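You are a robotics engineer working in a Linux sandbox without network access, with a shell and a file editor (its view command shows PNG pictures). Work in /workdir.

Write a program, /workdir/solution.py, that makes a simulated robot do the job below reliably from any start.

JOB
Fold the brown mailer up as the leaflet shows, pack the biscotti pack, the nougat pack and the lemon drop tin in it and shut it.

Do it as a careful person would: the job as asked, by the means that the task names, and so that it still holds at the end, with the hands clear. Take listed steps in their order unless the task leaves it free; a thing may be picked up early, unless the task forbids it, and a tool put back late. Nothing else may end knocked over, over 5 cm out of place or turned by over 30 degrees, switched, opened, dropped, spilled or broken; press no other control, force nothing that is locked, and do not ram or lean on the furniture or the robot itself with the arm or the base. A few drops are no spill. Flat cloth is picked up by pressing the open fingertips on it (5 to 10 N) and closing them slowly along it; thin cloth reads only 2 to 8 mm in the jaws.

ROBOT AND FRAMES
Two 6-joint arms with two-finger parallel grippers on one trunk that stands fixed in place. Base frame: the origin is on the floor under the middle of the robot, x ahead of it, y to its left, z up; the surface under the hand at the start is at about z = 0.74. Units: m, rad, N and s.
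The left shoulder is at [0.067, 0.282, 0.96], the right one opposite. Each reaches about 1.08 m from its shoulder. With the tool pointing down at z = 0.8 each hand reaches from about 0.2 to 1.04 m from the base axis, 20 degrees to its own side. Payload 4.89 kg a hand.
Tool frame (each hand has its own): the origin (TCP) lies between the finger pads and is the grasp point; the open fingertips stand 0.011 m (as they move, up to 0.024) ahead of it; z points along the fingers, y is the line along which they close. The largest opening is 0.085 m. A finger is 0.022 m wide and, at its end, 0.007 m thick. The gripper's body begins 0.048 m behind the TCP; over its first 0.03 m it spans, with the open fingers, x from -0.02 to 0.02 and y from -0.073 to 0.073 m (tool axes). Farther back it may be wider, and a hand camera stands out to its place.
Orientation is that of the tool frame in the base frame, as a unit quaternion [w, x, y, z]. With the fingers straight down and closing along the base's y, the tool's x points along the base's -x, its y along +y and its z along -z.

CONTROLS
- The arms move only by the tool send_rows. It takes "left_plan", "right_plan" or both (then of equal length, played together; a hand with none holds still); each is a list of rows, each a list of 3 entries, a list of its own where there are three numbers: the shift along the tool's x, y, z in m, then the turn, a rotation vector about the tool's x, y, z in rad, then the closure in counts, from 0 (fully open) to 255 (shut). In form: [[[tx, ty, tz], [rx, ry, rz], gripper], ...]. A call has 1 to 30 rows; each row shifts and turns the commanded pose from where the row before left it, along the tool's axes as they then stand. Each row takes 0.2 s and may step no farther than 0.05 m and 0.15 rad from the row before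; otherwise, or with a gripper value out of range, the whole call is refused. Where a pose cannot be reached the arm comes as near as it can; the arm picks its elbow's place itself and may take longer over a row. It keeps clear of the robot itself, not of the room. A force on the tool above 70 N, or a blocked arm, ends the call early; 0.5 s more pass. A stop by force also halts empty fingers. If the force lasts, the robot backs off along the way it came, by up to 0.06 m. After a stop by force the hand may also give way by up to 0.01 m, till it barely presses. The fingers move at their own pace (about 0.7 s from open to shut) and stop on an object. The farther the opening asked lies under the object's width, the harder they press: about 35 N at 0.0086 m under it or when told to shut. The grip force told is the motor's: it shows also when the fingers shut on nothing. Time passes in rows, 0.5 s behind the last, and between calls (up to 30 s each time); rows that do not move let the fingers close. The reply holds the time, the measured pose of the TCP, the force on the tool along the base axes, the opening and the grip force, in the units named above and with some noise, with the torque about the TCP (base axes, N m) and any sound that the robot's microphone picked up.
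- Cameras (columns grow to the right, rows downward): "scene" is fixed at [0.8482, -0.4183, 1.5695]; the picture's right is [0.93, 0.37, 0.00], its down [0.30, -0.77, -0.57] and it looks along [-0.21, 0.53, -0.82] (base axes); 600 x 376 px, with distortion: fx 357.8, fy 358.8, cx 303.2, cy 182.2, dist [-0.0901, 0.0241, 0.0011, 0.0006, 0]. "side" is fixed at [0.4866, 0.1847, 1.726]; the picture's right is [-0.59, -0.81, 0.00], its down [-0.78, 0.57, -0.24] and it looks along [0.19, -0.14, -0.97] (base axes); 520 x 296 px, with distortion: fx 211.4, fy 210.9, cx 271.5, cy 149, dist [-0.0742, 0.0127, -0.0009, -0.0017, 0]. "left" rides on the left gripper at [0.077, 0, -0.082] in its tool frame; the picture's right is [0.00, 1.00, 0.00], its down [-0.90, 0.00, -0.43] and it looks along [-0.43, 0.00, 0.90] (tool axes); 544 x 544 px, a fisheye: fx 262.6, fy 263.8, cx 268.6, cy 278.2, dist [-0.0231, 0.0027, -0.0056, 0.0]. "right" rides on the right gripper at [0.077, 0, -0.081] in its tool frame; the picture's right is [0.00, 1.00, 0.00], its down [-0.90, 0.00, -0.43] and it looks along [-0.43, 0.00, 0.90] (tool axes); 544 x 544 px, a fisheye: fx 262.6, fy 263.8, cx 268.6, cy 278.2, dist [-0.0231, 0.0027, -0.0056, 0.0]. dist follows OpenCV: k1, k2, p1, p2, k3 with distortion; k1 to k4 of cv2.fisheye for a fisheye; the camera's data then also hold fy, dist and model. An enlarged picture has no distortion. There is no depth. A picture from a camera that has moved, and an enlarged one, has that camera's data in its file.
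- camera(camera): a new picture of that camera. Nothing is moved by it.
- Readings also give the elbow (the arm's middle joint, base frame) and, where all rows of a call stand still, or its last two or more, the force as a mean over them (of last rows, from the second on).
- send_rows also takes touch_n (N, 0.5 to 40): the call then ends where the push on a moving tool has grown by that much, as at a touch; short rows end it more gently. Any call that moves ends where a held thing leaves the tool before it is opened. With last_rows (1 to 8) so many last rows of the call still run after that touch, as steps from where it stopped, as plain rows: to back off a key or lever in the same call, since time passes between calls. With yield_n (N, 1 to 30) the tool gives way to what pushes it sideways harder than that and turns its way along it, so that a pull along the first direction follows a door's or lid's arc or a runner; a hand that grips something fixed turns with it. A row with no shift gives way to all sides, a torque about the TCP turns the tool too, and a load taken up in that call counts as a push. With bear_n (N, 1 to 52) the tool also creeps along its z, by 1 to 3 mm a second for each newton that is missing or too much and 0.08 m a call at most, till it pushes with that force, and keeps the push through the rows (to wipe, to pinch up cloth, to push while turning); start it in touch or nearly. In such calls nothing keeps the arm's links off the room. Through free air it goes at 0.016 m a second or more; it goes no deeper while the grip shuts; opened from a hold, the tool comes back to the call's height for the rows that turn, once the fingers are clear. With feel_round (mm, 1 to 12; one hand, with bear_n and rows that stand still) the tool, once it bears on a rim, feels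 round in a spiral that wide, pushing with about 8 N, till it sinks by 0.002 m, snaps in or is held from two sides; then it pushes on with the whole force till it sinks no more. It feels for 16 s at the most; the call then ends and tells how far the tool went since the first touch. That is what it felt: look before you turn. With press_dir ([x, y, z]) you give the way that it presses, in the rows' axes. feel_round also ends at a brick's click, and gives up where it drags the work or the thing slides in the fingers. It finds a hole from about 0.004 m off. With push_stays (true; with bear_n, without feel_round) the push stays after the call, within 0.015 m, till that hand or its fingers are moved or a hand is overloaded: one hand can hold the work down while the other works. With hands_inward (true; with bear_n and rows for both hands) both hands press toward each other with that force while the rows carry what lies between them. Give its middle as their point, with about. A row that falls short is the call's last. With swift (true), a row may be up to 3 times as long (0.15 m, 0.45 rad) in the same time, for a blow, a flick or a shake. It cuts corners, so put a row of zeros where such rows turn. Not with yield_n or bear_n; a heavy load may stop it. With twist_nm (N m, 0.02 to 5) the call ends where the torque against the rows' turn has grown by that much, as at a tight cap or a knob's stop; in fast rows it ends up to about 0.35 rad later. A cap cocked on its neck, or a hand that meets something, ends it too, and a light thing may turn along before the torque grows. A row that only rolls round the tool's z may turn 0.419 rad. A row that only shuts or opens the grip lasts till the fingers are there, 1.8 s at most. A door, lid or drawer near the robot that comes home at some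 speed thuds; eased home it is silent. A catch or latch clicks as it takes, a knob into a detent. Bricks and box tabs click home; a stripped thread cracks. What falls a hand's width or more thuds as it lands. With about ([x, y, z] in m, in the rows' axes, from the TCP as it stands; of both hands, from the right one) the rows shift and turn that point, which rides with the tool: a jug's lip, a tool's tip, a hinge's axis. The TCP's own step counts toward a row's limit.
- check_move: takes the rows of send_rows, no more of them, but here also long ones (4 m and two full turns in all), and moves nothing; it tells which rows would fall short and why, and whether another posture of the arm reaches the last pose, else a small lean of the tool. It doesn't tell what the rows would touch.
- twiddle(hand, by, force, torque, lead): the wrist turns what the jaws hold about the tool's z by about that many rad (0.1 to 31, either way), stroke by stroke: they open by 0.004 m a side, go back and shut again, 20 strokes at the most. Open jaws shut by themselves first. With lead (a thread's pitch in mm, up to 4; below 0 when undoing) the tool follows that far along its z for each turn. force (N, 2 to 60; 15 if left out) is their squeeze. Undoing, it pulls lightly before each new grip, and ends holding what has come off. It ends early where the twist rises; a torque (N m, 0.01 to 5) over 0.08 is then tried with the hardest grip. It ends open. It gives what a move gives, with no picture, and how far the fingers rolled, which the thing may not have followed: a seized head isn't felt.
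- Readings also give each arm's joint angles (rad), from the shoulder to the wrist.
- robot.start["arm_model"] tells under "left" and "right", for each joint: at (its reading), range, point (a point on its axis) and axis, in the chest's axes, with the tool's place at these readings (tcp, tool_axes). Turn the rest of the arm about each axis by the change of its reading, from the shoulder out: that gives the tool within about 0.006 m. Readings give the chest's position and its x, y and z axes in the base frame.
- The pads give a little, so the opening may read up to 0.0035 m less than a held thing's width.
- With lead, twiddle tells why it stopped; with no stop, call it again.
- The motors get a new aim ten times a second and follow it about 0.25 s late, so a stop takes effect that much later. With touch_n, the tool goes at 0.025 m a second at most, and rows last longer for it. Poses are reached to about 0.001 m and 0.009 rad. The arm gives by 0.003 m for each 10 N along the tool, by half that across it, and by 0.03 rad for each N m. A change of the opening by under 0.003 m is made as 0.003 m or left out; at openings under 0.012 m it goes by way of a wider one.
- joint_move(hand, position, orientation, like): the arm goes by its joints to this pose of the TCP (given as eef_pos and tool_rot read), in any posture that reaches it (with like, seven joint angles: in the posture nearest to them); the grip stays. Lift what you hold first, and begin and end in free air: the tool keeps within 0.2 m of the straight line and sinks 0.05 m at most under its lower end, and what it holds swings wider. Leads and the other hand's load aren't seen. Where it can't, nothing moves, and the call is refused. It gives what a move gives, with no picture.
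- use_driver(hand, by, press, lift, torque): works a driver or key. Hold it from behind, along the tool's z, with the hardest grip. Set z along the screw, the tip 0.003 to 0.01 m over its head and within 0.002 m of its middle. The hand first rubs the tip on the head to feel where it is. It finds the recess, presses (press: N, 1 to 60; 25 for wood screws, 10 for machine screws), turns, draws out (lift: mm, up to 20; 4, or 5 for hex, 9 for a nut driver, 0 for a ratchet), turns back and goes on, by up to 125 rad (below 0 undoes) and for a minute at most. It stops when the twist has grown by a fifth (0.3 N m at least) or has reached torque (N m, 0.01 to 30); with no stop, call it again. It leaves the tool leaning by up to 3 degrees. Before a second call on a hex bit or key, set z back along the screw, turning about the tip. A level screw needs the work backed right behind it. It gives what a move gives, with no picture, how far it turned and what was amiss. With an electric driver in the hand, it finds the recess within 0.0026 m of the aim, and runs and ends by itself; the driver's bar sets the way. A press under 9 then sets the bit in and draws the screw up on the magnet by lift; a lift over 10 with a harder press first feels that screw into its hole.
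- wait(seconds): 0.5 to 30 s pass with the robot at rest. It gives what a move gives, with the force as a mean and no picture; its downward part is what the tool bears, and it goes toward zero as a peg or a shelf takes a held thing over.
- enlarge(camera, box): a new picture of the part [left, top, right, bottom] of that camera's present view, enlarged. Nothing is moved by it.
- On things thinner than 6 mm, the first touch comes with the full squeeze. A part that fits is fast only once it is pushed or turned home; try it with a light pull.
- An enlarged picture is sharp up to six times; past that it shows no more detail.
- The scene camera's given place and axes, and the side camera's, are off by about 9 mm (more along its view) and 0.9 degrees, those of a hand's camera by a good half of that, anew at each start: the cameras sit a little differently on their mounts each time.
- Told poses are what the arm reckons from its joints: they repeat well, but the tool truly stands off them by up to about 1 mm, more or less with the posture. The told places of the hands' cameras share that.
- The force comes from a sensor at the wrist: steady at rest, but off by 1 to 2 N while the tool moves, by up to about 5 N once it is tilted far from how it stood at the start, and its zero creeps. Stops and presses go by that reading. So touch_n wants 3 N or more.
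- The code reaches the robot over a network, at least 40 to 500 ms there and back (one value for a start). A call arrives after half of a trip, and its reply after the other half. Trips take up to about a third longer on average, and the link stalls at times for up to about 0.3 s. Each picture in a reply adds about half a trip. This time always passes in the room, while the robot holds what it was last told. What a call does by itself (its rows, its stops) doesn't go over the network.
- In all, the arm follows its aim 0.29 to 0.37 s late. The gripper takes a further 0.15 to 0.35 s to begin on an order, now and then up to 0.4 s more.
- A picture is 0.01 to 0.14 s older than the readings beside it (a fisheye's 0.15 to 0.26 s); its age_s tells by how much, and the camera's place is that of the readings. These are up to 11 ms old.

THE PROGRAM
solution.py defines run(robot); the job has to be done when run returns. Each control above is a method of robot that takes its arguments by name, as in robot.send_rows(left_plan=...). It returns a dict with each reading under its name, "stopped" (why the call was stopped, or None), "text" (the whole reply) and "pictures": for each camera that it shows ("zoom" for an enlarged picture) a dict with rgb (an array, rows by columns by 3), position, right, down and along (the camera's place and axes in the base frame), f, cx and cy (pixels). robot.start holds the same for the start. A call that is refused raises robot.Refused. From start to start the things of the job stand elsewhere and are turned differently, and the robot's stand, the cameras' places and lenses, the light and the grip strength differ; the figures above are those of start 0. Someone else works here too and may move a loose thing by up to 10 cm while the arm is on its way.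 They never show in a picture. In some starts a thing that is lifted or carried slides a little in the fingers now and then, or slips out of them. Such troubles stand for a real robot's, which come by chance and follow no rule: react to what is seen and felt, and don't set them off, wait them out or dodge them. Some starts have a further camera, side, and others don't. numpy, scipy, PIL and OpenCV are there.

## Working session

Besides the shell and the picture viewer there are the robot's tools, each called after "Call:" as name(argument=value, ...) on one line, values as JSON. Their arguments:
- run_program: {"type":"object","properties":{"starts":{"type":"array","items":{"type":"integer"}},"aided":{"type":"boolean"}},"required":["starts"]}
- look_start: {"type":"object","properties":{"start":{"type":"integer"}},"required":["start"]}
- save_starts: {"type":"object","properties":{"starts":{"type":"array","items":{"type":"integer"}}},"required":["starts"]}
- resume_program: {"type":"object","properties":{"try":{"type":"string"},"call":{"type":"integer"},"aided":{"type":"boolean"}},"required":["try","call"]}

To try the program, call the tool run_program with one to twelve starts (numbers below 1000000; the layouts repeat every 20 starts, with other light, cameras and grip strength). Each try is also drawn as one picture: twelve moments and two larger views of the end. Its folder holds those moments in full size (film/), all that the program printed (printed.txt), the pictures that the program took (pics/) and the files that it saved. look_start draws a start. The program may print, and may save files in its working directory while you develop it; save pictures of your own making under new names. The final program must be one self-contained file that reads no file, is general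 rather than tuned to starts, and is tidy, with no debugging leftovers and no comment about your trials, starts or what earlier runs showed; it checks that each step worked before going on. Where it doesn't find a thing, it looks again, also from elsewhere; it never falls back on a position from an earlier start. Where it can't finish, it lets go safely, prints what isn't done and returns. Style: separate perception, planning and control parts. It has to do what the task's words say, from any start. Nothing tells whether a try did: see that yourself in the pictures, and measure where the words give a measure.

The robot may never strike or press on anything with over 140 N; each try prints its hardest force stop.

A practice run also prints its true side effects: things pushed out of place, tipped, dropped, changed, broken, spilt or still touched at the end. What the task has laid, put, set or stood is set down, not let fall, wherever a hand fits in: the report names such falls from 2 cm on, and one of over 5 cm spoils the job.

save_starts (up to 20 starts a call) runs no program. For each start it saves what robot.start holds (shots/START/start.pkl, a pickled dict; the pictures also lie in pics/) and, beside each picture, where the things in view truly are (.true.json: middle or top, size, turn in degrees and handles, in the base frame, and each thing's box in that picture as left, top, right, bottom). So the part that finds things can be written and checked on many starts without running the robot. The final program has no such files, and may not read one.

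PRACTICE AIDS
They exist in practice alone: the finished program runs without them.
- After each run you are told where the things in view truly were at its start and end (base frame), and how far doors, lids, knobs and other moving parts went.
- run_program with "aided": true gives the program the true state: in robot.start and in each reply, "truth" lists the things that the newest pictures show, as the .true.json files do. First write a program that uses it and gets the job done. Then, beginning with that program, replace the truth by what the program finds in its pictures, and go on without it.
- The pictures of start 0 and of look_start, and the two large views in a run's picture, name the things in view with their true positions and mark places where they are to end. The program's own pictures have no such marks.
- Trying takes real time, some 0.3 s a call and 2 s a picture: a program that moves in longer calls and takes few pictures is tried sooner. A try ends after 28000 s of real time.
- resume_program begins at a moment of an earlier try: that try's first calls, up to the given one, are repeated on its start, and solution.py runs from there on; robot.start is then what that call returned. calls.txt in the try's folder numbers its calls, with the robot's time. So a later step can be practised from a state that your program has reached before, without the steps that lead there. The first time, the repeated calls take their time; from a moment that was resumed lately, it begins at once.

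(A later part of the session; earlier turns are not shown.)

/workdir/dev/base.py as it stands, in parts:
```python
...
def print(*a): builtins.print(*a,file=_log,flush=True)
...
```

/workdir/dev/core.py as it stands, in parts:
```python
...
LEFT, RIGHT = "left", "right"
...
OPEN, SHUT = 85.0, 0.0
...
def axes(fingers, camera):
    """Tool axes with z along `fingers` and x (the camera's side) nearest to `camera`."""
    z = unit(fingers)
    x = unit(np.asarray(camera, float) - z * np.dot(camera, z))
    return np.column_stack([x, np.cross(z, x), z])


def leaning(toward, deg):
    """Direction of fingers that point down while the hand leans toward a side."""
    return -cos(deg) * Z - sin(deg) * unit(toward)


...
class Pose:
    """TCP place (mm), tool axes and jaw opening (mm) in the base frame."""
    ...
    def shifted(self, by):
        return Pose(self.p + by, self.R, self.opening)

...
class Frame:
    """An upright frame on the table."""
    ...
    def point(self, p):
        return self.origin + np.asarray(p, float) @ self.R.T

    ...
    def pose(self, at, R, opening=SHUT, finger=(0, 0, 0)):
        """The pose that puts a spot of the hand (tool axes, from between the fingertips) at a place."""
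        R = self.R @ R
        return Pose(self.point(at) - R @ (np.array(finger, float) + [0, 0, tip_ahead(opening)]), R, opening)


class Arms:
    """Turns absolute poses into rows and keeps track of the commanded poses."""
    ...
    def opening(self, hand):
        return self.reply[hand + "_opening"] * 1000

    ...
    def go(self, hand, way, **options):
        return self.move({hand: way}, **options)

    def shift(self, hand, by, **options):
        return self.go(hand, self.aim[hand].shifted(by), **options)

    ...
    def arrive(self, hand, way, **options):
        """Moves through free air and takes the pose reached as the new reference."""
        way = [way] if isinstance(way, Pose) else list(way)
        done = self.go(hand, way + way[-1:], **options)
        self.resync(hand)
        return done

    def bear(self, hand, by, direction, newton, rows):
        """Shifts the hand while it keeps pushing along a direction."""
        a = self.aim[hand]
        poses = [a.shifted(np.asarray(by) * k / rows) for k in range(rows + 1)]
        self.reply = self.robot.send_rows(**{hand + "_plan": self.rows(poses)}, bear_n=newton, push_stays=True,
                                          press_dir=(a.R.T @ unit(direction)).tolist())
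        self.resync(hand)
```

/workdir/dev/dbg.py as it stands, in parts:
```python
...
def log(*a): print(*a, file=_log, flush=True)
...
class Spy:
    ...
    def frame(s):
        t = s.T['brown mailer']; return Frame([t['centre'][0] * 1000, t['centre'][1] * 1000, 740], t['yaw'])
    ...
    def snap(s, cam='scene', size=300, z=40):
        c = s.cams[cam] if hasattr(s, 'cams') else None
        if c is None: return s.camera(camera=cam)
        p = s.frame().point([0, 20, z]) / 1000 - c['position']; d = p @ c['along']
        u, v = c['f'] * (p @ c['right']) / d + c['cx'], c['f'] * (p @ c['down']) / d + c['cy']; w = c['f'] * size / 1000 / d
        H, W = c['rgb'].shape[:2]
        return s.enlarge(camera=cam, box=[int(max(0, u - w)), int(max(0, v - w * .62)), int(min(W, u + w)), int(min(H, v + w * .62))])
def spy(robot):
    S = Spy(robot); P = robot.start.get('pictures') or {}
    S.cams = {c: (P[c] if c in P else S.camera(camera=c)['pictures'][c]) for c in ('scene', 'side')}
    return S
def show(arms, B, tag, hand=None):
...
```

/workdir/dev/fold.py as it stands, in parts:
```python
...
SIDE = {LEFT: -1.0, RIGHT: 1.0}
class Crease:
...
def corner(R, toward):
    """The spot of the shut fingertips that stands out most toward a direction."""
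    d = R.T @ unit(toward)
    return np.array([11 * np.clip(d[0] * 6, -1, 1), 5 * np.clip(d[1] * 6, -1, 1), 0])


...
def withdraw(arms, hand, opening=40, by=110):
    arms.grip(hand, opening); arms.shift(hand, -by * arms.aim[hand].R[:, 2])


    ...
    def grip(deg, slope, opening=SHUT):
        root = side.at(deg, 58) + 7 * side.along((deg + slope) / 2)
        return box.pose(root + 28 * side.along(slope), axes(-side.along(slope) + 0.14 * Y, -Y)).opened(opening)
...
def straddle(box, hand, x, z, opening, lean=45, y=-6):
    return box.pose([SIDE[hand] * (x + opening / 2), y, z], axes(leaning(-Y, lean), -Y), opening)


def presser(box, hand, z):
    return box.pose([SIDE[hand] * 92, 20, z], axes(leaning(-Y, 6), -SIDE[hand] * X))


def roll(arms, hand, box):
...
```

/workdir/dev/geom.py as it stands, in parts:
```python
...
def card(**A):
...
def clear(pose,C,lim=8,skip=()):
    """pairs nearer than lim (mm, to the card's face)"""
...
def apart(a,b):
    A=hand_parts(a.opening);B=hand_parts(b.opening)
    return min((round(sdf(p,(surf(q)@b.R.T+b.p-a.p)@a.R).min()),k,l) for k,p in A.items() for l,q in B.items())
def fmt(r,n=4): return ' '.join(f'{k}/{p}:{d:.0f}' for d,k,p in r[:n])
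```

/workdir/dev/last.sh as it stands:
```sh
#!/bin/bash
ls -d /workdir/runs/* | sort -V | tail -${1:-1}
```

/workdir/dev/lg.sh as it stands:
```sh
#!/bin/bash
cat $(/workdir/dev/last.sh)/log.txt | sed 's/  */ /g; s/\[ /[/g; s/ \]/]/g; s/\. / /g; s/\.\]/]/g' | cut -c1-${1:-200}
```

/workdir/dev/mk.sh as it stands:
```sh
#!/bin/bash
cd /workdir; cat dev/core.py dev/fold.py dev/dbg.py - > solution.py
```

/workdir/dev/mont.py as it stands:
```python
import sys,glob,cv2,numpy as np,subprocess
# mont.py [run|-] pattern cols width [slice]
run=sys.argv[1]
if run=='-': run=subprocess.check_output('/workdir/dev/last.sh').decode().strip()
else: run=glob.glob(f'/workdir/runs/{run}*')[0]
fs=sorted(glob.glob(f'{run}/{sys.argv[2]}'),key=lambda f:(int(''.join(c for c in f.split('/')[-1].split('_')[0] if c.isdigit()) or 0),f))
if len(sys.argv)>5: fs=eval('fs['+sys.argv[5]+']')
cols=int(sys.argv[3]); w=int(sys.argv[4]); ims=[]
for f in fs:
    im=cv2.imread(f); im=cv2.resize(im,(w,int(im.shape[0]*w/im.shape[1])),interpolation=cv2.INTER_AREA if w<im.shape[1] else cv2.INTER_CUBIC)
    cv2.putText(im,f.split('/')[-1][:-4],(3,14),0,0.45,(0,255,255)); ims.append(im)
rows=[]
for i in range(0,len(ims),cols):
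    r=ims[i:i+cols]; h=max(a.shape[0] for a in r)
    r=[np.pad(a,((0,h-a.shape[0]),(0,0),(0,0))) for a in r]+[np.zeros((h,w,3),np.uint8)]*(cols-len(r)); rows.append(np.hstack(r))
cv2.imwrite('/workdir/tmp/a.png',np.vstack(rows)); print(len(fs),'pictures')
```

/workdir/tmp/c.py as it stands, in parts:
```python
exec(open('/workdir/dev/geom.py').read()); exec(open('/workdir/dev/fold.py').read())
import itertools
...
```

```bash
cd /workdir; python3 - <<'E'
import re
s=open('dev/fold.py').read()
s=s.replace('''def presser(box, hand, z):
    return box.pose([SIDE[hand] * 92, 20, z], axes(leaning(-Y, 6), -SIDE[hand] * X))
''','''def presser(box, hand, z, y=17):
    s = SIDE[hand]
    R = axes(-Z + 1.43 * s * X + 0.42 * Y, -Y - 0.3 * s * X)
    return box.pose([s * 93.5, y, z], R, SHUT, corner(R, -Z))
''')
open('dev/fold.py','w').write(s)
exec(open('dev/geom.py').read()); exec(s)
B=Frame([0,0,0],0)
C=card(f=81,b=82,lid=3,fE=88,bE=88,Rout=90,Rtop=68,Rin=105)
for y in (10,17,24):
  for z in (75,62,57):
    p=presser(B,RIGHT,z,y); a=straddle(B,RIGHT,88,33,13,45,3)
    print(y,z,apart(p,a),apart(a,p),fmt(clear(p,C,12),6))
print(fmt(clear(a,C,8),8))
for y,z,l in ((-8,33,45),(-5,36,50),(-8,40,50)):
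    a=straddle(B,RIGHT,88,z,13,l,y); p=presser(B,RIGHT,60,17); print(y,z,l,apart(p,a),fmt(clear(a,C,8,skip=[('tip','Rin'),('tip','Rout')]),8))
E
```

```text
10 75 (18, 'outer-', 'plug') (20, 'inner+', 'tip+') tip+/Rin:10 tip+/Rtop:10
10 62 (14, 'inner+', 'outer+') (14, 'outer+', 'inner+') tip+/Rin:-2 tip+/Rtop:-2 tip+/Rout:4 tip-/Rtop:4 tip-/Rin:4 tip-/Rout:5
10 57 (12, 'inner+', 'outer+') (11, 'tip+', 'tip+') tip+/Rtop:-4 tip+/Rin:-4 tip-/Rtop:-0 tip-/Rin:0 tip+/Rout:1 tip-/Rout:1
17 75 (20, 'cam', 'knuck+') (20, 'knuck+', 'cam') plug/lid:7 plug/tuck:10 tip+/Rin:10 tip+/Rtop:10
17 62 (15, 'cam', 'knuck+') (15, 'knuck+', 'cam') tip+/Rin:-2 tip+/Rtop:-2 tip+/Rout:4 tip-/Rtop:4 tip-/Rin:4 plug/lid:5
17 57 (13, 'cam', 'knuck+') (14, 'knuck+', 'cam') tip+/Rin:-4 tip+/Rtop:-4 tip-/Rtop:-0 tip-/Rin:0 tip+/Rout:1 tip-/Rout:1
24 75 (17, 'cam', 'knuck+') (18, 'knuck+', 'cam') plug/lid:0 plug/tuck:3 tip+/Rtop:10 tip+/Rin:10
24 62 (11, 'cam', 'knuck+') (11, 'knuck+', 'cam') tip+/Rtop:-2 tip+/Rin:-2 plug/lid:-1 tip+/Rout:4 tip-/Rtop:4 tip-/Rin:4
24 57 (9, 'cam', 'knuck+') (9, 'knuck+', 'cam') tip+/Rin:-4 tip+/Rtop:-4 plug/lid:-1 tip-/Rtop:-0 tip-/Rin:0 tip+/Rout:1
tip+/Rin:-2 fing+/Rin:1 fing-/Rout:1 fing-/Rtop:1 tip-/Rout:1 tip-/Rtop:1 fing+/Rtop:2 tip+/Rtop:2
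-8 33 45 (9, 'cam', 'knuck+') inner+/f:1 fing+/Rin:1 fing-/Rout:1 fing-/Rtop:1 tip-/Rtop:1 fing+/Rtop:2 tip+/Rtop:2 tip-/RfE:3
-5 36 50 (9, 'cam', 'knuck+') inner+/f:-0 fing-/Rout:1 fing-/Rtop:1 fing+/Rin:1 tip-/Rtop:1 fing+/Rtop:2 tip+/Rtop:2 inner+/Rin:3
-8 40 50 (5, 'cam', 'knuck+') inner+/f:1 fing-/Rout:1 fing-/Rtop:1 fing+/Rin:1 tip-/Rtop:1 fing+/Rtop:2 tip+/Rtop:2 tip-/RfE:3
```

```bash
cd /workdir; sed -i 's/def presser(box, hand, z, y=17)/def presser(box, hand, z, y=13)/' dev/fold.py; dev/mk.sh <<'E'
def run(robot):
    S = spy(robot); A = Arms(S); B = S.frame(); A.aim[LEFT].opening = 0
    roll(A, RIGHT, B)
    withdraw(A, LEFT, 60, 80); A.shift(LEFT, B.R @ [0, -70, 20]); B2 = S.frame(); show(A, B, 'let', LEFT)
    p = presser(B2, RIGHT, 72)
    A.go(LEFT, [p.shifted(B.R @ [-130, -20, 80]), p.shifted(B.R @ [-40, -5, 20])], step=25)
    A.arrive(LEFT, p); S.snap(); show(A, B, 'above', LEFT)
    for z in (64, 61, 59, 57):
        A.go(LEFT, presser(B2, RIGHT, z), step=1); show(A, B, f'p{z}', LEFT); log('   w', A.opening(RIGHT))
    for w in (10, 6):
        A.go(RIGHT, straddle(B2, RIGHT, 94.7 - w / 2, 33, w, 45, 3)); show(A, B, f'w{w}', LEFT); log('   w', A.opening(RIGHT))
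    A.go(LEFT, presser(B2, RIGHT, 54), step=1); show(A, B, f'p54', LEFT)
    A.grip(RIGHT, 13); show(A, B, 'w13', LEFT)
    A.shift(LEFT, 20 * Z, step=5); show(A, B, 'off', LEFT); A.grip(RIGHT, 20); show(A, B, 'open', RIGHT); S.snap()
E
```

```text
(no output)
```

Call:
resume_program(try="runs/031_start18", call=90, aided=true)

```text
start 18: the program ran to its end; ended at 247 s after 28 calls; force stops 0; side effects: treat box right side is still touched; treat box right inner is still touched; picture: runs/034_start18/film.png
truly, at the start (base frame, m): brown mailer middle [0.635, -0.072, 0.741], turned -94.0 degrees; biscotti pack middle [0.548, 0.277, 0.751], turned -170.0 degrees; brown mailer inside top [0.639, -0.072, 0.743], turned -94.0 degrees; nougat pack middle [0.763, 0.211, 0.749], turned 21.0 degrees; lemon drop tin middle [0.506, -0.341, 0.75], turned -153.0 degrees; brown mailer left inner wall middle [0.648, 0.119, 0.741], turned to 0.0 degrees (shut 90.0, open 0.0); brown mailer left wall top middle [0.646, 0.088, 0.741], turned to 0.0 degrees (shut 90.0, open 0.0); brown mailer right front ear middle [0.545, -0.185, 0.741], turned to -0.0 degrees (shut 90.0, open 0.0); brown mailer left front ear middle [0.561, 0.052, 0.741], turned to -0.0 degrees (shut 90.0, open 0.0); brown mailer left outer wall middle [0.643, 0.055, 0.741], turned to -0.0 degrees (shut 90.0, open 0.0); brown mailer right outer wall middle [0.626, -0.199, 0.741], turned to -0.0 degrees (shut 90.0, open 0.0); brown mailer right wall top middle [0.624, -0.231, 0.741], turned to 0.0 degrees (shut 90.0, open 0.0); brown mailer front wall middle [0.552, -0.066, 0.741], turned to 0.0 degrees (shut 90.0, open 0.0); brown mailer right inner wall middle [0.622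, -0.263, 0.741], turned to 0.0 degrees (shut 90.0, open 0.0); brown mailer left back ear middle [0.724, 0.041, 0.741], turned to 0.0 degrees (shut 90.0, open 0.0); brown mailer right back ear middle [0.708, -0.196, 0.741], turned to 0.0 degrees (shut 90.0, open 0.0)
truly, at the end (base frame, m): brown mailer middle [0.567, -0.064, 0.741], turned -88.0 degrees; biscotti pack middle [0.548, 0.277, 0.751], turned -170.0 degrees; brown mailer inside top [0.571, -0.064, 0.743], turned -88.0 degrees; nougat pack middle [0.763, 0.211, 0.749], turned 21.0 degrees; lemon drop tin middle [0.506, -0.341, 0.75], turned -153.0 degrees; brown mailer right wall top middle [0.57, -0.16, 0.801], turned to 61.6 degrees (shut 90.0, open 0.0); brown mailer right inner wall middle [0.57, -0.148, 0.776], turned to 100.7 degrees (shut 90.0, open 0.0); brown mailer right outer wall middle [0.57, -0.163, 0.771], turned to 88.9 degrees (shut 90.0, open 0.0); brown mailer right front ear middle [0.536, -0.16, 0.772], turned to 89.3 degrees (shut 90.0, open 0.0); brown mailer right back ear middle [0.605, -0.158, 0.772], turned to 89.3 degrees (shut 90.0, open 0.0); brown mailer right lid wing middle [0.641, -0.17, 0.851], turned to 0.0 degrees (shut 90.0, open 0.0); brown mailer lid middle [0.638, -0.062, 0.851], turned to 0.8 degrees (shut 90.0, open 0.0); brown mailer front wall middle [0.51, -0.066, 0.77], turned to 82.1 degrees (shut 90.0, open 0.0); brown mailer back wall middle [0.626, -0.062, 0.77], turned to 81.1 degrees (shut 90.0, open 0.0); brown mailer tuck flap middle [0.649, -0.062, 0.928], turned to -0.1 degrees (shut 90.0, open 0.0); brown mailer left back ear middle [0.6, 0.036, 0.772], turned to 80.3 degrees (shut 90.0, open 0.0)
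truly, parts that move: brown mailer left inner wall turns from 90 (shut) to 0 (open) degrees: 0 at the start, 0 to 0 on the way, 0 at the end; brown mailer left wall top turns from 90 (shut) to 0 (open) degrees: 0 at the start, 0 to 0 on the way, 0 at the end; brown mailer right front ear turns from 90 (shut) to 0 (open) degrees: -0 at the start, -0 to 94.1 on the way, 89.3 at the end; brown mailer left front ear turns from 90 (shut) to 0 (open) degrees: -0 at the start, -0 to 86.2 on the way, 86.2 at the end; brown mailer left outer wall turns from 90 (shut) to 0 (open) degrees: -0 at the start, -0 to -0 on the way, -0 at the end; brown mailer right outer wall turns from 90 (shut) to 0 (open) degrees: -0 at the start, -0 to 90.4 on the way, 88.9 at the end; brown mailer right wall top turns from 90 (shut) to 0 (open) degrees: 0 at the start, 0 to 69.5 on the way, 61.6 at the end; brown mailer front wall turns from 90 (shut) to 0 (open) degrees: 0 at the start, 0 to 82.1 on the way, 82.1 at the end
```

```bash
cd /workdir; dev/lg.sh
```

```text
 4 up R[149.5 2.4 96] w80 F[0.2 -1.7 -0.4] LF[-1.1 -1 1.6] box[-1 -2] 0 | b=86 LbE=80 lid=4 RbE=89 RfE=89 Rin=6 Rout=88 Rtop=5
 5 A R[112.4 3 70.3] w81 F[0.9 -2.1 2.5] LF[-1.2 -1.3 1.4] box[-1 -2] 0 | f=79 LbE=80 lid=4 RbE=90 RfE=92 Rin=42 Rout=90 Rtop=50
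 6 C55 80 R[112.1 2.7 57.3] w82 F[0.1 -2.3 4] LF[-1.3 -1.1 1.3] box[-1 -2] 0 | b=86 f=80 lid=4 RbE=90 RfE=94 Rin=57 Rout=90 Rtop=69
 7 C50 38 R[87.9 2.9 50.9] w38 F[-0.7 -1.8 0] LF[-0 -0.6 1.5] box[0 0] 0 | b=87 f=80 lid=3 RbE=89 RfE=88 Rin=66 Rout=86 Rtop=64
 8 C41 30 R[85.8 2.6 42.4] w30 F[-0 -1.7 2.1] LF[0.5 -0.7 2.8] box[0 0] 0 | b=87 f=80 lid=3 RbE=89 RfE=92 Rin=73 Rout=89 Rtop=69
 9 C36 23 R[88.8 3 38.3] w21 F[0.4 -2 3.6] LF[-1.9 -0.6 1.8] box[0 0] 0 | b=87 f=80 lid=3 RbE=90 RfE=93 Rin=90 Rout=90 Rtop=68
 10 C34 17 R[91.3 2.9 36] w17 F[-0.8 -2.4 3] LF[-1.9 -0.7 1.9] box[0 0] 0 | b=87 f=80 lid=3 RbE=90 RfE=91 Rin=98 Rout=90 Rtop=68
 11 C33 13 R[93.6 2.5 34.6] w14 F[0.2 -1.1 2.5] LF[-1.1 -0.5 1] box[0 0] 0 | b=87 f=81 lid=3 RbE=89 RfE=90 Rin=105 Rout=89 Rtop=68
 14 let L[-117.6 -12.3 222.9] w60 F[0.3 -0.3 0.3] RF[0.1 -1.4 1.1] box[-0 -1] 0 | b=82 f=81 RbE=89 RfE=90 Rin=106 Rout=90 Rtop=68
 17 above L[95.7 22.5 78.3] w0 F[-0.1 -1 0.5] RF[-1.1 -2.2 0.5] box[-1 -1] 0 | b=82 f=81 LbE=80 RbE=90 RfE=90 Rin=107 Rout=90 Rtop=68
 18 p64 L[95.4 22.3 71.4] w0 F[-0 -0.7 0.6] RF[-0.8 -2.6 0.1] box[-1 -1] 0 | b=82 f=81 LbE=80 RbE=89 RfE=90 Rin=107 Rout=90 Rtop=68
 w 12.8
 19 p61 L[95.5 22.2 69.5] w0 F[0.7 -0.8 3.7] RF[-1 -2.5 0] box[-1 -1] 0 | b=82 f=81 LbE=80 RbE=90 RfE=90 Rin=107 Rout=90 Rtop=68
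 w 12.8
 20 p59 L[95.7 22.4 68.8] w0 F[0.5 -1.1 6.6] RF[-0.9 -2.4 0] box[-1 -1] 0 | b=82 f=82 LbE=80 RbE=90 RfE=90 Rin=107 Rout=90 Rtop=68
 w 12.8
 21 p57 L[95.7 22.3 68.3] w0 F[0.4 -1.1 10.6] RF[-0.7 -2.3 -0.6] box[-1 -1] 0 | b=82 f=82 LbE=80 RbE=90 RfE=90 Rin=106 Rout=90 Rtop=68
 w 12.5
 22 w10 L[95.4 22.3 68.1] w0 F[-0.7 -1.8 10.5] RF[2 -2.2 -1.6] box[-1 -1] 0 | b=82 f=82 LbE=80 RbE=90 RfE=90 Rin=108 Rout=90 Rtop=70
 w 10.9
 23 w6 L[95.2 22.3 68.1] w0 F[-1.1 -1.8 10.5] RF[4 -0.2 -1.6] box[-1 -1] 0 | b=82 f=82 LbE=80 RbE=90 RfE=90 Rin=111 Rout=90 Rtop=69
 w 9.1
 24 p54 L[95.1 22 67.7] w0 F[-0.8 0.1 15.3] RF[4 -0.1 -1.9] box[-1 -1] 0 | b=82 f=82 LbE=80 RbE=90 RfE=90 Rin=111 Rout=90 Rtop=69
 25 w13 L[95.2 22.1 67.7] w0 F[-0.6 0.1 15.4] RF[0.2 -2.2 -1.8] box[-1 -1] 0 | b=82 f=82 LbE=80 RbE=90 RfE=90 Rin=109 Rout=90 Rtop=69
 26 off L[95.5 21.4 80.6] w0 F[0.2 -1 0.1] RF[0.2 -2.2 -1.3] box[1 -1] 0 | b=82 f=82 LbE=80 RbE=89 RfE=89 Rin=106 Rout=90 Rtop=68
 27 open R[94.4 2 33.9] w20 F[-0.2 -1.9 -1] LF[0.2 -1 0.2] box[4 -2] 1 | b=81 f=82 LbE=80 RbE=89 RfE=89 Rin=101 Rout=89 Rtop=62
```

```bash
cd /workdir; tail -14 runs/034_start18/calls.txt | cut -c1-100; dev/mk.sh <<'E'
def run(robot):
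    S = spy(robot); A = Arms(S); S.camera(camera='scene'); B = B2 = S.frame(); A.aim[RIGHT].opening = 10
    for n in (20, 30, 40, 50):
        A.bear(LEFT, np.zeros(3), -Z, n, 8); show(A, B, f'n{n}', LEFT); log('   w', A.opening(RIGHT), {k: round(t['now'], 1) for k, t in S.T.items() if 'right' in k and 'now' in t})
    for w in (7, 4, 13, 7):
        A.grip(RIGHT, w); show(A, B, f'w{w}', LEFT); log('   w', A.opening(RIGHT), {k: round(t['now'], 1) for k, t in S.T.items() if 'right' in k and 'now' in t})
    S.snap()
    A.shift(LEFT, 35 * Z, step=5); show(A, B, 'off', LEFT); A.grip(RIGHT, 20); show(A, B, 'open', RIGHT); S.snap()
E
```

```text
105 230.1 s send_rows
106 231.4 s send_rows
107 231.5 s enlarge
108 233.8 s send_rows
109 235.2 s send_rows
110 236.3 s send_rows
111 237.4 s send_rows
112 239.0 s send_rows
113 240.3 s send_rows
114 241.6 s send_rows
115 243.4 s send_rows
116 244.9 s send_rows
117 246.6 s send_rows
118 246.7 s enlarge
```

Call:
resume_program(try="runs/034_start18", call=112, aided=true)

```text
start 18: the program ran to its end; ended at 259 s after 15 calls; force stops 0; side effects: treat box right side is still touched; treat box right inner is still touched; picture: runs/035_start18/film.png
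truly, at the start (base frame, m): brown mailer middle [0.635, -0.072, 0.741], turned -94.0 degrees; biscotti pack middle [0.548, 0.277, 0.751], turned -170.0 degrees; brown mailer inside top [0.639, -0.072, 0.743], turned -94.0 degrees; nougat pack middle [0.763, 0.211, 0.749], turned 21.0 degrees; lemon drop tin middle [0.506, -0.341, 0.75], turned -153.0 degrees; brown mailer left inner wall middle [0.648, 0.119, 0.741], turned to 0.0 degrees (shut 90.0, open 0.0); brown mailer left wall top middle [0.646, 0.088, 0.741], turned to 0.0 degrees (shut 90.0, open 0.0); brown mailer right front ear middle [0.545, -0.185, 0.741], turned to -0.0 degrees (shut 90.0, open 0.0); brown mailer left front ear middle [0.561, 0.052, 0.741], turned to -0.0 degrees (shut 90.0, open 0.0); brown mailer left outer wall middle [0.643, 0.055, 0.741], turned to -0.0 degrees (shut 90.0, open 0.0); brown mailer right outer wall middle [0.626, -0.199, 0.741], turned to -0.0 degrees (shut 90.0, open 0.0); brown mailer right wall top middle [0.624, -0.231, 0.741], turned to 0.0 degrees (shut 90.0, open 0.0); brown mailer front wall middle [0.552, -0.066, 0.741], turned to 0.0 degrees (shut 90.0, open 0.0); brown mailer right inner wall middle [0.622, -0.263, 0.741], turned to 0.0 degrees (shut 90.0, open 0.0); brown mailer left back ear middle [0.724, 0.041, 0.741], turned to 0.0 degrees (shut 90.0, open 0.0); brown mailer right back ear middle [0.708, -0.196, 0.741], turned to 0.0 degrees (shut 90.0, open 0.0)
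truly, at the end (base frame, m): brown mailer middle [0.568, -0.063, 0.741], turned -88.0 degrees; biscotti pack middle [0.548, 0.277, 0.751], turned -170.0 degrees; brown mailer inside top [0.572, -0.063, 0.743], turned -88.0 degrees; nougat pack middle [0.763, 0.211, 0.749], turned 21.0 degrees; lemon drop tin middle [0.506, -0.341, 0.75], turned -153.0 degrees; brown mailer right wall top middle [0.571, -0.159, 0.801], turned to 62.2 degrees (shut 90.0, open 0.0); brown mailer right inner wall middle [0.57, -0.148, 0.776], turned to 101.3 degrees (shut 90.0, open 0.0); brown mailer right outer wall middle [0.571, -0.162, 0.771], turned to 89.0 degrees (shut 90.0, open 0.0); brown mailer right front ear middle [0.536, -0.159, 0.772], turned to 89.3 degrees (shut 90.0, open 0.0); brown mailer right back ear middle [0.605, -0.157, 0.772], turned to 89.3 degrees (shut 90.0, open 0.0); brown mailer right lid wing middle [0.641, -0.169, 0.851], turned to 0.0 degrees (shut 90.0, open 0.0); brown mailer lid middle [0.638, -0.061, 0.851], turned to 0.9 degrees (shut 90.0, open 0.0); brown mailer front wall middle [0.51, -0.064, 0.77], turned to 82.1 degrees (shut 90.0, open 0.0); brown mailer back wall middle [0.627, -0.061, 0.77], turned to 81.2 degrees (shut 90.0, open 0.0); brown mailer tuck flap middle [0.649, -0.061, 0.928], turned to -0.1 degrees (shut 90.0, open 0.0); brown mailer left back ear middle [0.6, 0.037, 0.772], turned to 80.3 degrees (shut 90.0, open 0.0)
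truly, parts that move: brown mailer left inner wall turns from 90 (shut) to 0 (open) degrees: 0 at the start, 0 to 0 on the way, 0 at the end; brown mailer left wall top turns from 90 (shut) to 0 (open) degrees: 0 at the start, 0 to 0 on the way, 0 at the end; brown mailer right front ear turns from 90 (shut) to 0 (open) degrees: -0 at the start, -0 to 94.1 on the way, 89.3 at the end; brown mailer left front ear turns from 90 (shut) to 0 (open) degrees: -0 at the start, -0 to 86.2 on the way, 86.2 at the end; brown mailer left outer wall turns from 90 (shut) to 0 (open) degrees: -0 at the start, -0 to -0 on the way, -0 at the end; brown mailer right outer wall turns from 90 (shut) to 0 (open) degrees: -0 at the start, -0 to 90.4 on the way, 89 at the end; brown mailer right wall top turns from 90 (shut) to 0 (open) degrees: 0 at the start, 0 to 70 on the way, 62.2 at the end; brown mailer front wall turns from 90 (shut) to 0 (open) degrees: 0 at the start, 0 to 82.1 on the way, 82.1 at the end
```

```bash
cd /workdir; dev/lg.sh 260
```

```text
 4 n20 L[96.2 23.3 67.2] w0 F[-0.1 -2.1 19.8] RF[2.5 -1.6 -1.4] box[0 0] 0 | b=82 f=82 LbE=80 RbE=90 RfE=90 Rin=108 Rout=90 Rtop=70
 w 10.9 {'right wall top': 69.6, 'right inner wall': 108.0, 'right outer wall': 89.8, 'right front ear': 89.9, 'right back ear': 89.9, 'right lid wing': 0.0}
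 5 n30 L[96.1 23.3 67] w0 F[-0.5 -0.8 29.3] RF[2.3 -1.3 -1.4] box[0 0] 0 | b=82 f=82 LbE=80 RbE=90 RfE=90 Rin=108 Rout=90 Rtop=70
 w 10.9 {'right wall top': 69.8, 'right inner wall': 107.8, 'right outer wall': 89.8, 'right front ear': 89.8, 'right back ear': 89.8, 'right lid wing': 0.0}
 6 n40 L[96 23.1 66.7] w0 F[-0.6 -1 39.5] RF[2.4 -0.9 -1.3] box[0 0] 0 | b=82 f=82 LbE=80 RbE=90 RfE=90 Rin=108 Rout=90 Rtop=70
 w 10.9 {'right wall top': 69.9, 'right inner wall': 107.7, 'right outer wall': 89.8, 'right front ear': 89.8, 'right back ear': 89.8, 'right lid wing': 0.0}
 7 n50 L[95.9 23.1 66.7] w0 F[-0.7 -1 49.6] RF[2.7 -0.6 -1.5] box[0 0] 0 | b=82 f=82 LbE=80 RbE=90 RfE=90 Rin=108 Rout=90 Rtop=70
 w 10.9 {'right wall top': 70.0, 'right inner wall': 107.6, 'right outer wall': 89.8, 'right front ear': 89.8, 'right back ear': 89.8, 'right lid wing': 0.0}
 8 w7 L[95.9 23.1 66.7] w0 F[-0.5 -1 49.3] RF[1 -0.4 -1.6] box[0 0] 0 | b=82 f=82 LbE=80 RbE=90 RfE=90 Rin=108 Rout=90 Rtop=70
 w 10.9 {'right wall top': 70.0, 'right inner wall': 107.7, 'right outer wall': 89.8, 'right front ear': 89.8, 'right back ear': 89.8, 'right lid wing': 0.0}
 9 w4 L[95.9 23.1 66.7] w0 F[-0.7 -1.1 49.1] RF[1.1 -1 -1.7] box[0 0] 0 | b=82 f=82 LbE=80 RbE=90 RfE=90 Rin=108 Rout=90 Rtop=70
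 w 10.4 {'right wall top': 69.9, 'right inner wall': 108.0, 'right outer wall': 89.8, 'right front ear': 89.8, 'right back ear': 89.8, 'right lid wing': 0.0}
 10 w13 L[95.9 23.1 66.7] w0 F[-0.6 -1 49.2] RF[0.2 -2 -0.9] box[0 0] 0 | b=82 f=82 LbE=80 RbE=90 RfE=90 Rin=108 Rout=90 Rtop=70
 w 13.6 {'right wall top': 70.0, 'right inner wall': 107.9, 'right outer wall': 89.8, 'right front ear': 89.6, 'right back ear': 89.6, 'right lid wing': 0.0}
 11 w7 L[95.9 23.1 66.7] w0 F[-0.7 -1.1 49.2] RF[2.4 -2.4 0.2] box[0 0] 0 | b=82 f=82 LbE=80 RbE=90 RfE=90 Rin=108 Rout=90 Rtop=70
 w 10.4 {'right wall top': 69.9, 'right inner wall': 108.1, 'right outer wall': 89.8, 'right front ear': 89.7, 'right back ear': 89.8, 'right lid wing': 0.0}
 13 off L[98 23 78] w0 F[0.3 -1.1 0.1] RF[0.2 -1.6 1.5] box[-1 1] 0 | b=82 f=82 LbE=80 RbE=90 RfE=90 Rin=111 Rout=90 Rtop=69
 14 open R[94.5 3.2 32.4] w20 F[-0.1 -2.4 -1.1] LF[0.3 -1.1 0.1] box[4 -0] 1 | b=81 f=82 LbE=80 RbE=89 RfE=89 Rin=101 Rout=89 Rtop=62
```

```bash
cd /workdir; cat dev/cam.py; dev/mk.sh <<'E'
def run(robot):
    S = spy(robot); A = Arms(S); B = S.frame()
    R = axes([0, 0.43, -0.9], -Y)
    for name, x in (('slot', 93), ('tab', 215)):
        for y in (-28, 28):
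            RR = B.R @ R
            p = Pose(B.point([x, y, 140]) - RR @ [77, 0, -81], RR, OPEN)
            A.arrive(RIGHT, [p.shifted(30 * Z), p]); S.wait(seconds=0.6)
            S.enlarge(camera='right', box=[208, 218, 328, 338])
    log(S.T['brown mailer'])
E
```

```text
import numpy as np, cv2, json
def load(path):
    d=json.load(open(path+'.json')); d={k:(np.array(v) if isinstance(v,list) else v) for k,v in d.items()}
    d['rgb']=cv2.imread(path+'.png')[:,:,::-1].copy(); return d
def project(c,P):
    P=np.asarray(P,float)-c['position']
    x=P@c['right']; y=P@c['down']; z=P@c['along']
    m=c.get('model'); f=c['f']; fy=c.get('fy',f)
    if m=='fisheye':
        r=np.hypot(x,y)+1e-12; t=np.arctan2(r,z); k=c['dist']
        td=t*(1+k[0]*t**2+k[1]*t**4+k[2]*t**6+k[3]*t**8); u=x/r*td; v=y/r*td
    else:
        u=x/z; v=y/z
        if m=='radial':
            k1,k2,p1,p2,k3=c['dist']; r2=u*u+v*v; g=1+k1*r2+k2*r2**2+k3*r2**3
            u,v=u*g+2*p1*u*v+p2*(r2+2*u*u), v*g+p1*(r2+2*v*v)+2*p2*u*v
    return np.stack([f*u+c['cx'],fy*v+c['cy']],-1)
def rect(c,o,yaw,xr,yr,res,z=0.743):
    xs=np.arange(xr[0],xr[1],res); ys=np.arange(yr[1],yr[0],-res)
    X,Y=np.meshgrid(xs,ys); a=np.radians(yaw)
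    P=np.stack([o[0]+X*np.cos(a)-Y*np.sin(a),o[1]+X*np.sin(a)+Y*np.cos(a),np.full_like(X,z)],-1)
    uv=project(c,P).astype(np.float32)
    return cv2.remap(c['rgb'],uv[...,0],uv[...,1],cv2.INTER_CUBIC)
```

Call:
run_program(starts=[18], aided=true)

```text
start 18: the program ran to its end; ended at 13 s after 12 calls; force stops 0; side effects: none; picture: runs/036_start18/film.png
truly, at the start (base frame, m): brown mailer middle [0.635, -0.072, 0.741], turned -94.0 degrees; biscotti pack middle [0.548, 0.277, 0.751], turned -170.0 degrees; brown mailer inside top [0.639, -0.072, 0.743], turned -94.0 degrees; nougat pack middle [0.763, 0.211, 0.749], turned 21.0 degrees; lemon drop tin middle [0.506, -0.341, 0.75], turned -153.0 degrees; brown mailer left inner wall middle [0.648, 0.119, 0.741], turned to 0.0 degrees (shut 90.0, open 0.0); brown mailer left wall top middle [0.646, 0.088, 0.741], turned to 0.0 degrees (shut 90.0, open 0.0); brown mailer right front ear middle [0.545, -0.185, 0.741], turned to -0.0 degrees (shut 90.0, open 0.0); brown mailer left front ear middle [0.561, 0.052, 0.741], turned to -0.0 degrees (shut 90.0, open 0.0); brown mailer left outer wall middle [0.643, 0.055, 0.741], turned to -0.0 degrees (shut 90.0, open 0.0); brown mailer right outer wall middle [0.626, -0.199, 0.741], turned to -0.0 degrees (shut 90.0, open 0.0); brown mailer right wall top middle [0.624, -0.231, 0.741], turned to 0.0 degrees (shut 90.0, open 0.0); brown mailer front wall middle [0.552, -0.066, 0.741], turned to 0.0 degrees (shut 90.0, open 0.0); brown mailer right inner wall middle [0.622, -0.263, 0.741], turned to 0.0 degrees (shut 90.0, open 0.0); brown mailer left back ear middle [0.724, 0.041, 0.741], turned to 0.0 degrees (shut 90.0, open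 0.0); brown mailer right back ear middle [0.708, -0.196, 0.741], turned to 0.0 degrees (shut 90.0, open 0.0)
truly, at the end (base frame, m): brown mailer middle [0.635, -0.072, 0.741], turned -94.0 degrees; biscotti pack middle [0.548, 0.277, 0.751], turned -170.0 degrees; brown mailer inside top [0.639, -0.072, 0.743], turned -94.0 degrees; nougat pack middle [0.763, 0.211, 0.749], turned 21.0 degrees; lemon drop tin middle [0.506, -0.341, 0.75], turned -153.0 degrees; brown mailer right back ear middle [0.708, -0.196, 0.741], turned to 0.0 degrees (shut 90.0, open 0.0); brown mailer right lid wing middle [0.792, -0.191, 0.741], turned to 0.0 degrees (shut 90.0, open 0.0); brown mailer right inner wall middle [0.622, -0.263, 0.741], turned to 0.0 degrees (shut 90.0, open 0.0); brown mailer right wall top middle [0.624, -0.231, 0.741], turned to 0.0 degrees (shut 90.0, open 0.0); brown mailer right outer wall middle [0.626, -0.199, 0.741], turned to -0.0 degrees (shut 90.0, open 0.0); brown mailer lid middle [0.799, -0.083, 0.741], turned to -0.0 degrees (shut 90.0, open 0.0); brown mailer back wall middle [0.718, -0.078, 0.741], turned to -0.0 degrees (shut 90.0, open 0.0); brown mailer right front ear middle [0.545, -0.185, 0.741], turned to -0.0 degrees (shut 90.0, open 0.0); brown mailer tuck flap middle [0.876, -0.088, 0.741], turned to -0.0 degrees (shut 90.0, open 0.0); brown mailer front wall middle [0.552, -0.066, 0.741], turned to 0.0 degrees (shut 90.0, open 0.0); brown mailer left inner wall middle [0.648, 0.119, 0.741], turned to 0.0 degrees (shut 90.0, open 0.0)
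truly, parts that move: brown mailer left inner wall turns from 90 (shut) to 0 (open) degrees: 0 at the start, 0 to 0 on the way, 0 at the end; brown mailer left wall top turns from 90 (shut) to 0 (open) degrees: 0 at the start, 0 to 0 on the way, 0 at the end; brown mailer right front ear turns from 90 (shut) to 0 (open) degrees: -0 at the start, -0 to -0 on the way, -0 at the end; brown mailer left front ear turns from 90 (shut) to 0 (open) degrees: -0 at the start, -0 to -0 on the way, -0 at the end; brown mailer left outer wall turns from 90 (shut) to 0 (open) degrees: -0 at the start, -0 to -0 on the way, -0 at the end; brown mailer right outer wall turns from 90 (shut) to 0 (open) degrees: -0 at the start, -0 to -0 on the way, -0 at the end; brown mailer right wall top turns from 90 (shut) to 0 (open) degrees: 0 at the start, 0 to 0 on the way, 0 at the end; brown mailer front wall turns from 90 (shut) to 0 (open) degrees: 0 at the start, 0 to 0 on the way, 0 at the end
```

```bash
cd /workdir; dev/lg.sh 260; ls $(dev/last.sh)/pics | grep -v json; python3 dev/mont.py - 'pics/*zoom.png' 2 600
```

```text
{'name': 'brown mailer', 'centre': [0.635, -0.072, 0.741], 'size': [0.196, 0.108, 0.003], 'yaw': -94.0, 'tilt': 0, 'foot_top_z': [0.74, 0.743]}
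000_left.png
000_right.png
000_scene.png
000_side.png
003_zoom.png
007_zoom.png
010_zoom.png
014_zoom.png
4 pictures
```

View /workdir/tmp/a.png

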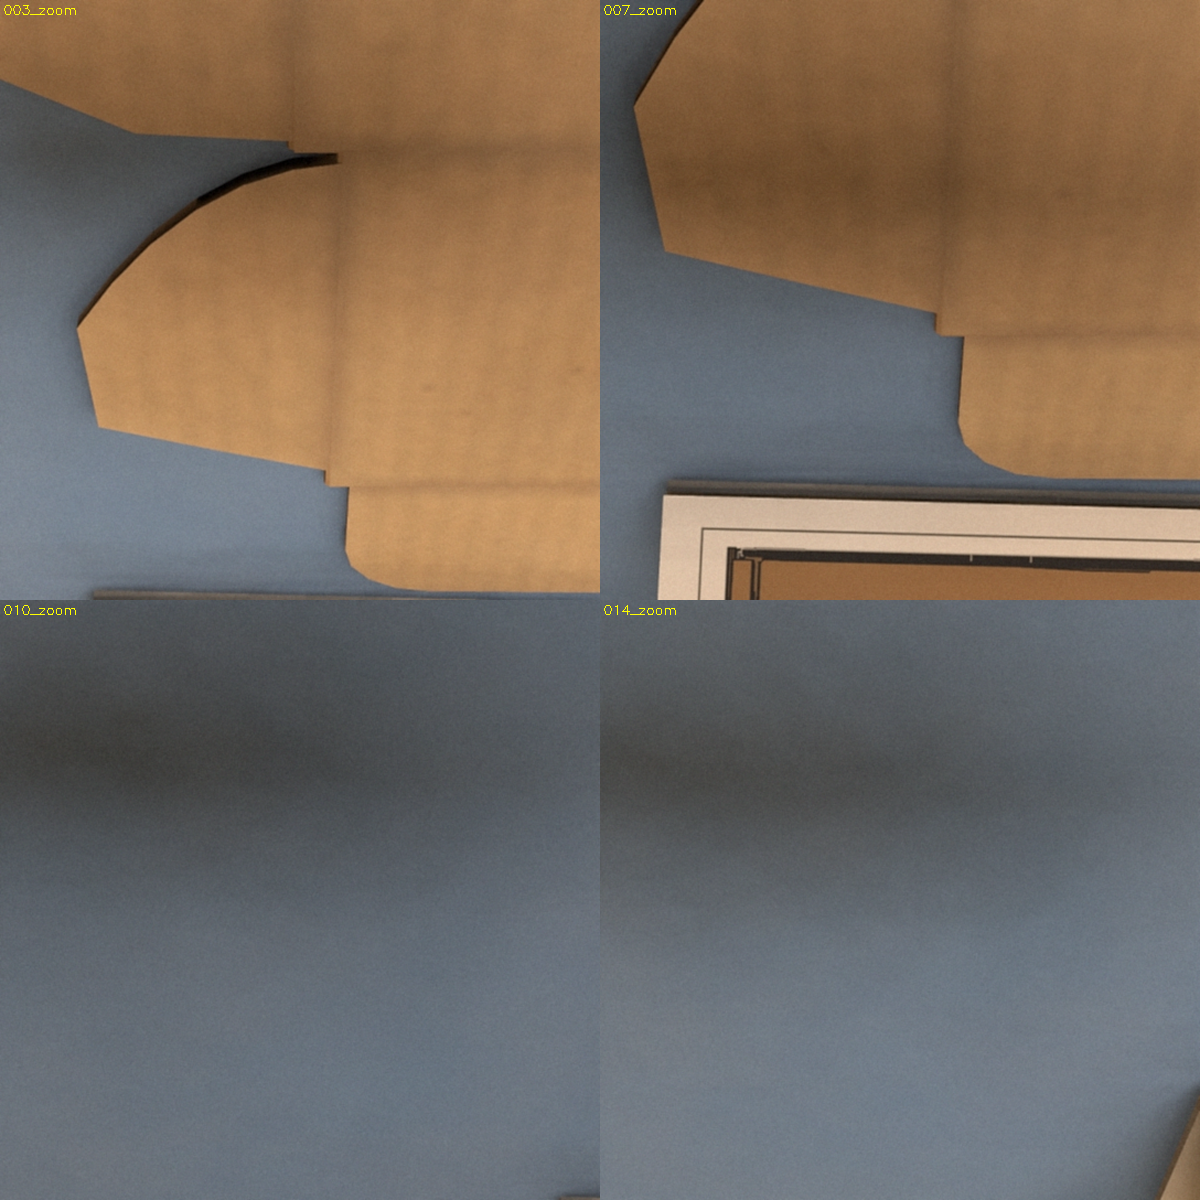

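```bash
cd /workdir; dev/mk.sh <<'E'
def run(robot):
    S = spy(robot); A = Arms(S); B = S.frame()
    R = axes([0, -0.43, -0.9], -Y)
    for name, x in (('slot', 93), ('tab', 212)):
        for y in (-28, 28):
            RR = B.R @ R
            p = Pose(B.point([x, y, 150]) - RR @ [77, 0, -81], RR, OPEN)
            A.arrive(RIGHT, [p.shifted(30 * Z), p]); S.wait(seconds=0.6)
            S.enlarge(camera='right', box=[208, 218, 328, 338])
E
```

```text
(no output)
```

Call:
run_program(starts=[18])

```text
start 18: the program crashed; ended at 0 s after 0 calls; force stops 0; side effects: none; picture: runs/037_start18/film.png
truly, at the start (base frame, m): brown mailer middle [0.635, -0.072, 0.741], turned -94.0 degrees; biscotti pack middle [0.548, 0.277, 0.751], turned -170.0 degrees; brown mailer inside top [0.639, -0.072, 0.743], turned -94.0 degrees; nougat pack middle [0.763, 0.211, 0.749], turned 21.0 degrees; lemon drop tin middle [0.506, -0.341, 0.75], turned -153.0 degrees; brown mailer left inner wall middle [0.648, 0.119, 0.741], turned to 0.0 degrees (shut 90.0, open 0.0); brown mailer left wall top middle [0.646, 0.088, 0.741], turned to 0.0 degrees (shut 90.0, open 0.0); brown mailer right front ear middle [0.545, -0.185, 0.741], turned to -0.0 degrees (shut 90.0, open 0.0); brown mailer left front ear middle [0.561, 0.052, 0.741], turned to -0.0 degrees (shut 90.0, open 0.0); brown mailer left outer wall middle [0.643, 0.055, 0.741], turned to -0.0 degrees (shut 90.0, open 0.0); brown mailer right outer wall middle [0.626, -0.199, 0.741], turned to -0.0 degrees (shut 90.0, open 0.0); brown mailer right wall top middle [0.624, -0.231, 0.741], turned to 0.0 degrees (shut 90.0, open 0.0); brown mailer front wall middle [0.552, -0.066, 0.741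], turned to 0.0 degrees (shut 90.0, open 0.0); brown mailer right inner wall middle [0.622, -0.263, 0.741], turned to 0.0 degrees (shut 90.0, open 0.0); brown mailer left back ear middle [0.724, 0.041, 0.741], turned to 0.0 degrees (shut 90.0, open 0.0); brown mailer right back ear middle [0.708, -0.196, 0.741], turned to 0.0 degrees (shut 90.0, open 0.0)
truly, at the end (base frame, m): brown mailer middle [0.635, -0.072, 0.741], turned -94.0 degrees; biscotti pack middle [0.548, 0.277, 0.751], turned -170.0 degrees; brown mailer inside top [0.639, -0.072, 0.743], turned -94.0 degrees; nougat pack middle [0.763, 0.211, 0.749], turned 21.0 degrees; lemon drop tin middle [0.506, -0.341, 0.75], turned -153.0 degrees; brown mailer left inner wall middle [0.648, 0.119, 0.741], turned to 0.0 degrees (shut 90.0, open 0.0); brown mailer left wall top middle [0.646, 0.088, 0.741], turned to 0.0 degrees (shut 90.0, open 0.0); brown mailer right front ear middle [0.545, -0.185, 0.741], turned to -0.0 degrees (shut 90.0, open 0.0); brown mailer left front ear middle [0.561, 0.052, 0.741], turned to -0.0 degrees (shut 90.0, open 0.0); brown mailer left outer wall middle [0.643, 0.055, 0.741], turned to -0.0 degrees (shut 90.0, open 0.0); brown mailer right outer wall middle [0.626, -0.199, 0.741], turned to -0.0 degrees (shut 90.0, open 0.0); brown mailer right wall top middle [0.624, -0.231, 0.741], turned to 0.0 degrees (shut 90.0, open 0.0); brown mailer front wall middle [0.552, -0.066, 0.741], turned to 0.0 degrees (shut 90.0, open 0.0); brown mailer right inner wall middle [0.622, -0.263, 0.741], turned to 0.0 degrees (shut 90.0, open 0.0); brown mailer left back ear middle [0.724, 0.041, 0.741], turned to 0.0 degrees (shut 90.0, open 0.0); brown mailer right back ear middle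 [0.708, -0.196, 0.741], turned to 0.0 degrees (shut 90.0, open 0.0)
truly, parts that move: brown mailer left inner wall turns from 90 (shut) to 0 (open) degrees: 0 at the start, 0 to 0 on the way, 0 at the end; brown mailer left wall top turns from 90 (shut) to 0 (open) degrees: 0 at the start, 0 to 0 on the way, 0 at the end; brown mailer right front ear turns from 90 (shut) to 0 (open) degrees: -0 at the start, -0 to -0 on the way, -0 at the end; brown mailer left front ear turns from 90 (shut) to 0 (open) degrees: -0 at the start, -0 to -0 on the way, -0 at the end; brown mailer left outer wall turns from 90 (shut) to 0 (open) degrees: -0 at the start, -0 to -0 on the way, -0 at the end; brown mailer right outer wall turns from 90 (shut) to 0 (open) degrees: -0 at the start, -0 to -0 on the way, -0 at the end; brown mailer right wall top turns from 90 (shut) to 0 (open) degrees: 0 at the start, 0 to 0 on the way, 0 at the end; brown mailer front wall turns from 90 (shut) to 0 (open) degrees: 0 at the start, 0 to 0 on the way, 0 at the end
Traceback (most recent call last):
  File "solution.py", line 447, in run
    S = spy(robot); A = Arms(S); B = S.frame()
                                     ~~~~~~~^^
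  File "solution.py", line 422, in frame
    t = s.T['brown mailer']; return Frame([t['centre'][0] * 1000, t['centre'][1] * 1000, 740], t['yaw'])
        ~~~^^^^^^^^^^^^^^^^
KeyError: 'brown mailer'
```

```bash
cd /workdir; python3 dev/mont.py - 'pics/*zoom.png' 2 600; cat $(dev/last.sh)/pics/*zoom.json | head -30 | tr -d ' \n'
```

```text
Traceback (most recent call last):
  File "/workdir/dev/mont.py", line 16, in <module>
    cv2.imwrite('/workdir/tmp/a.png',np.vstack(rows)); print(len(fs),'pictures')
                                     ~~~~~~~~~^^^^^^
ValueError: need at least one array to concatenate
cat: '/workdir/runs/037_start18/pics/*zoom.json': No such file or directory
```

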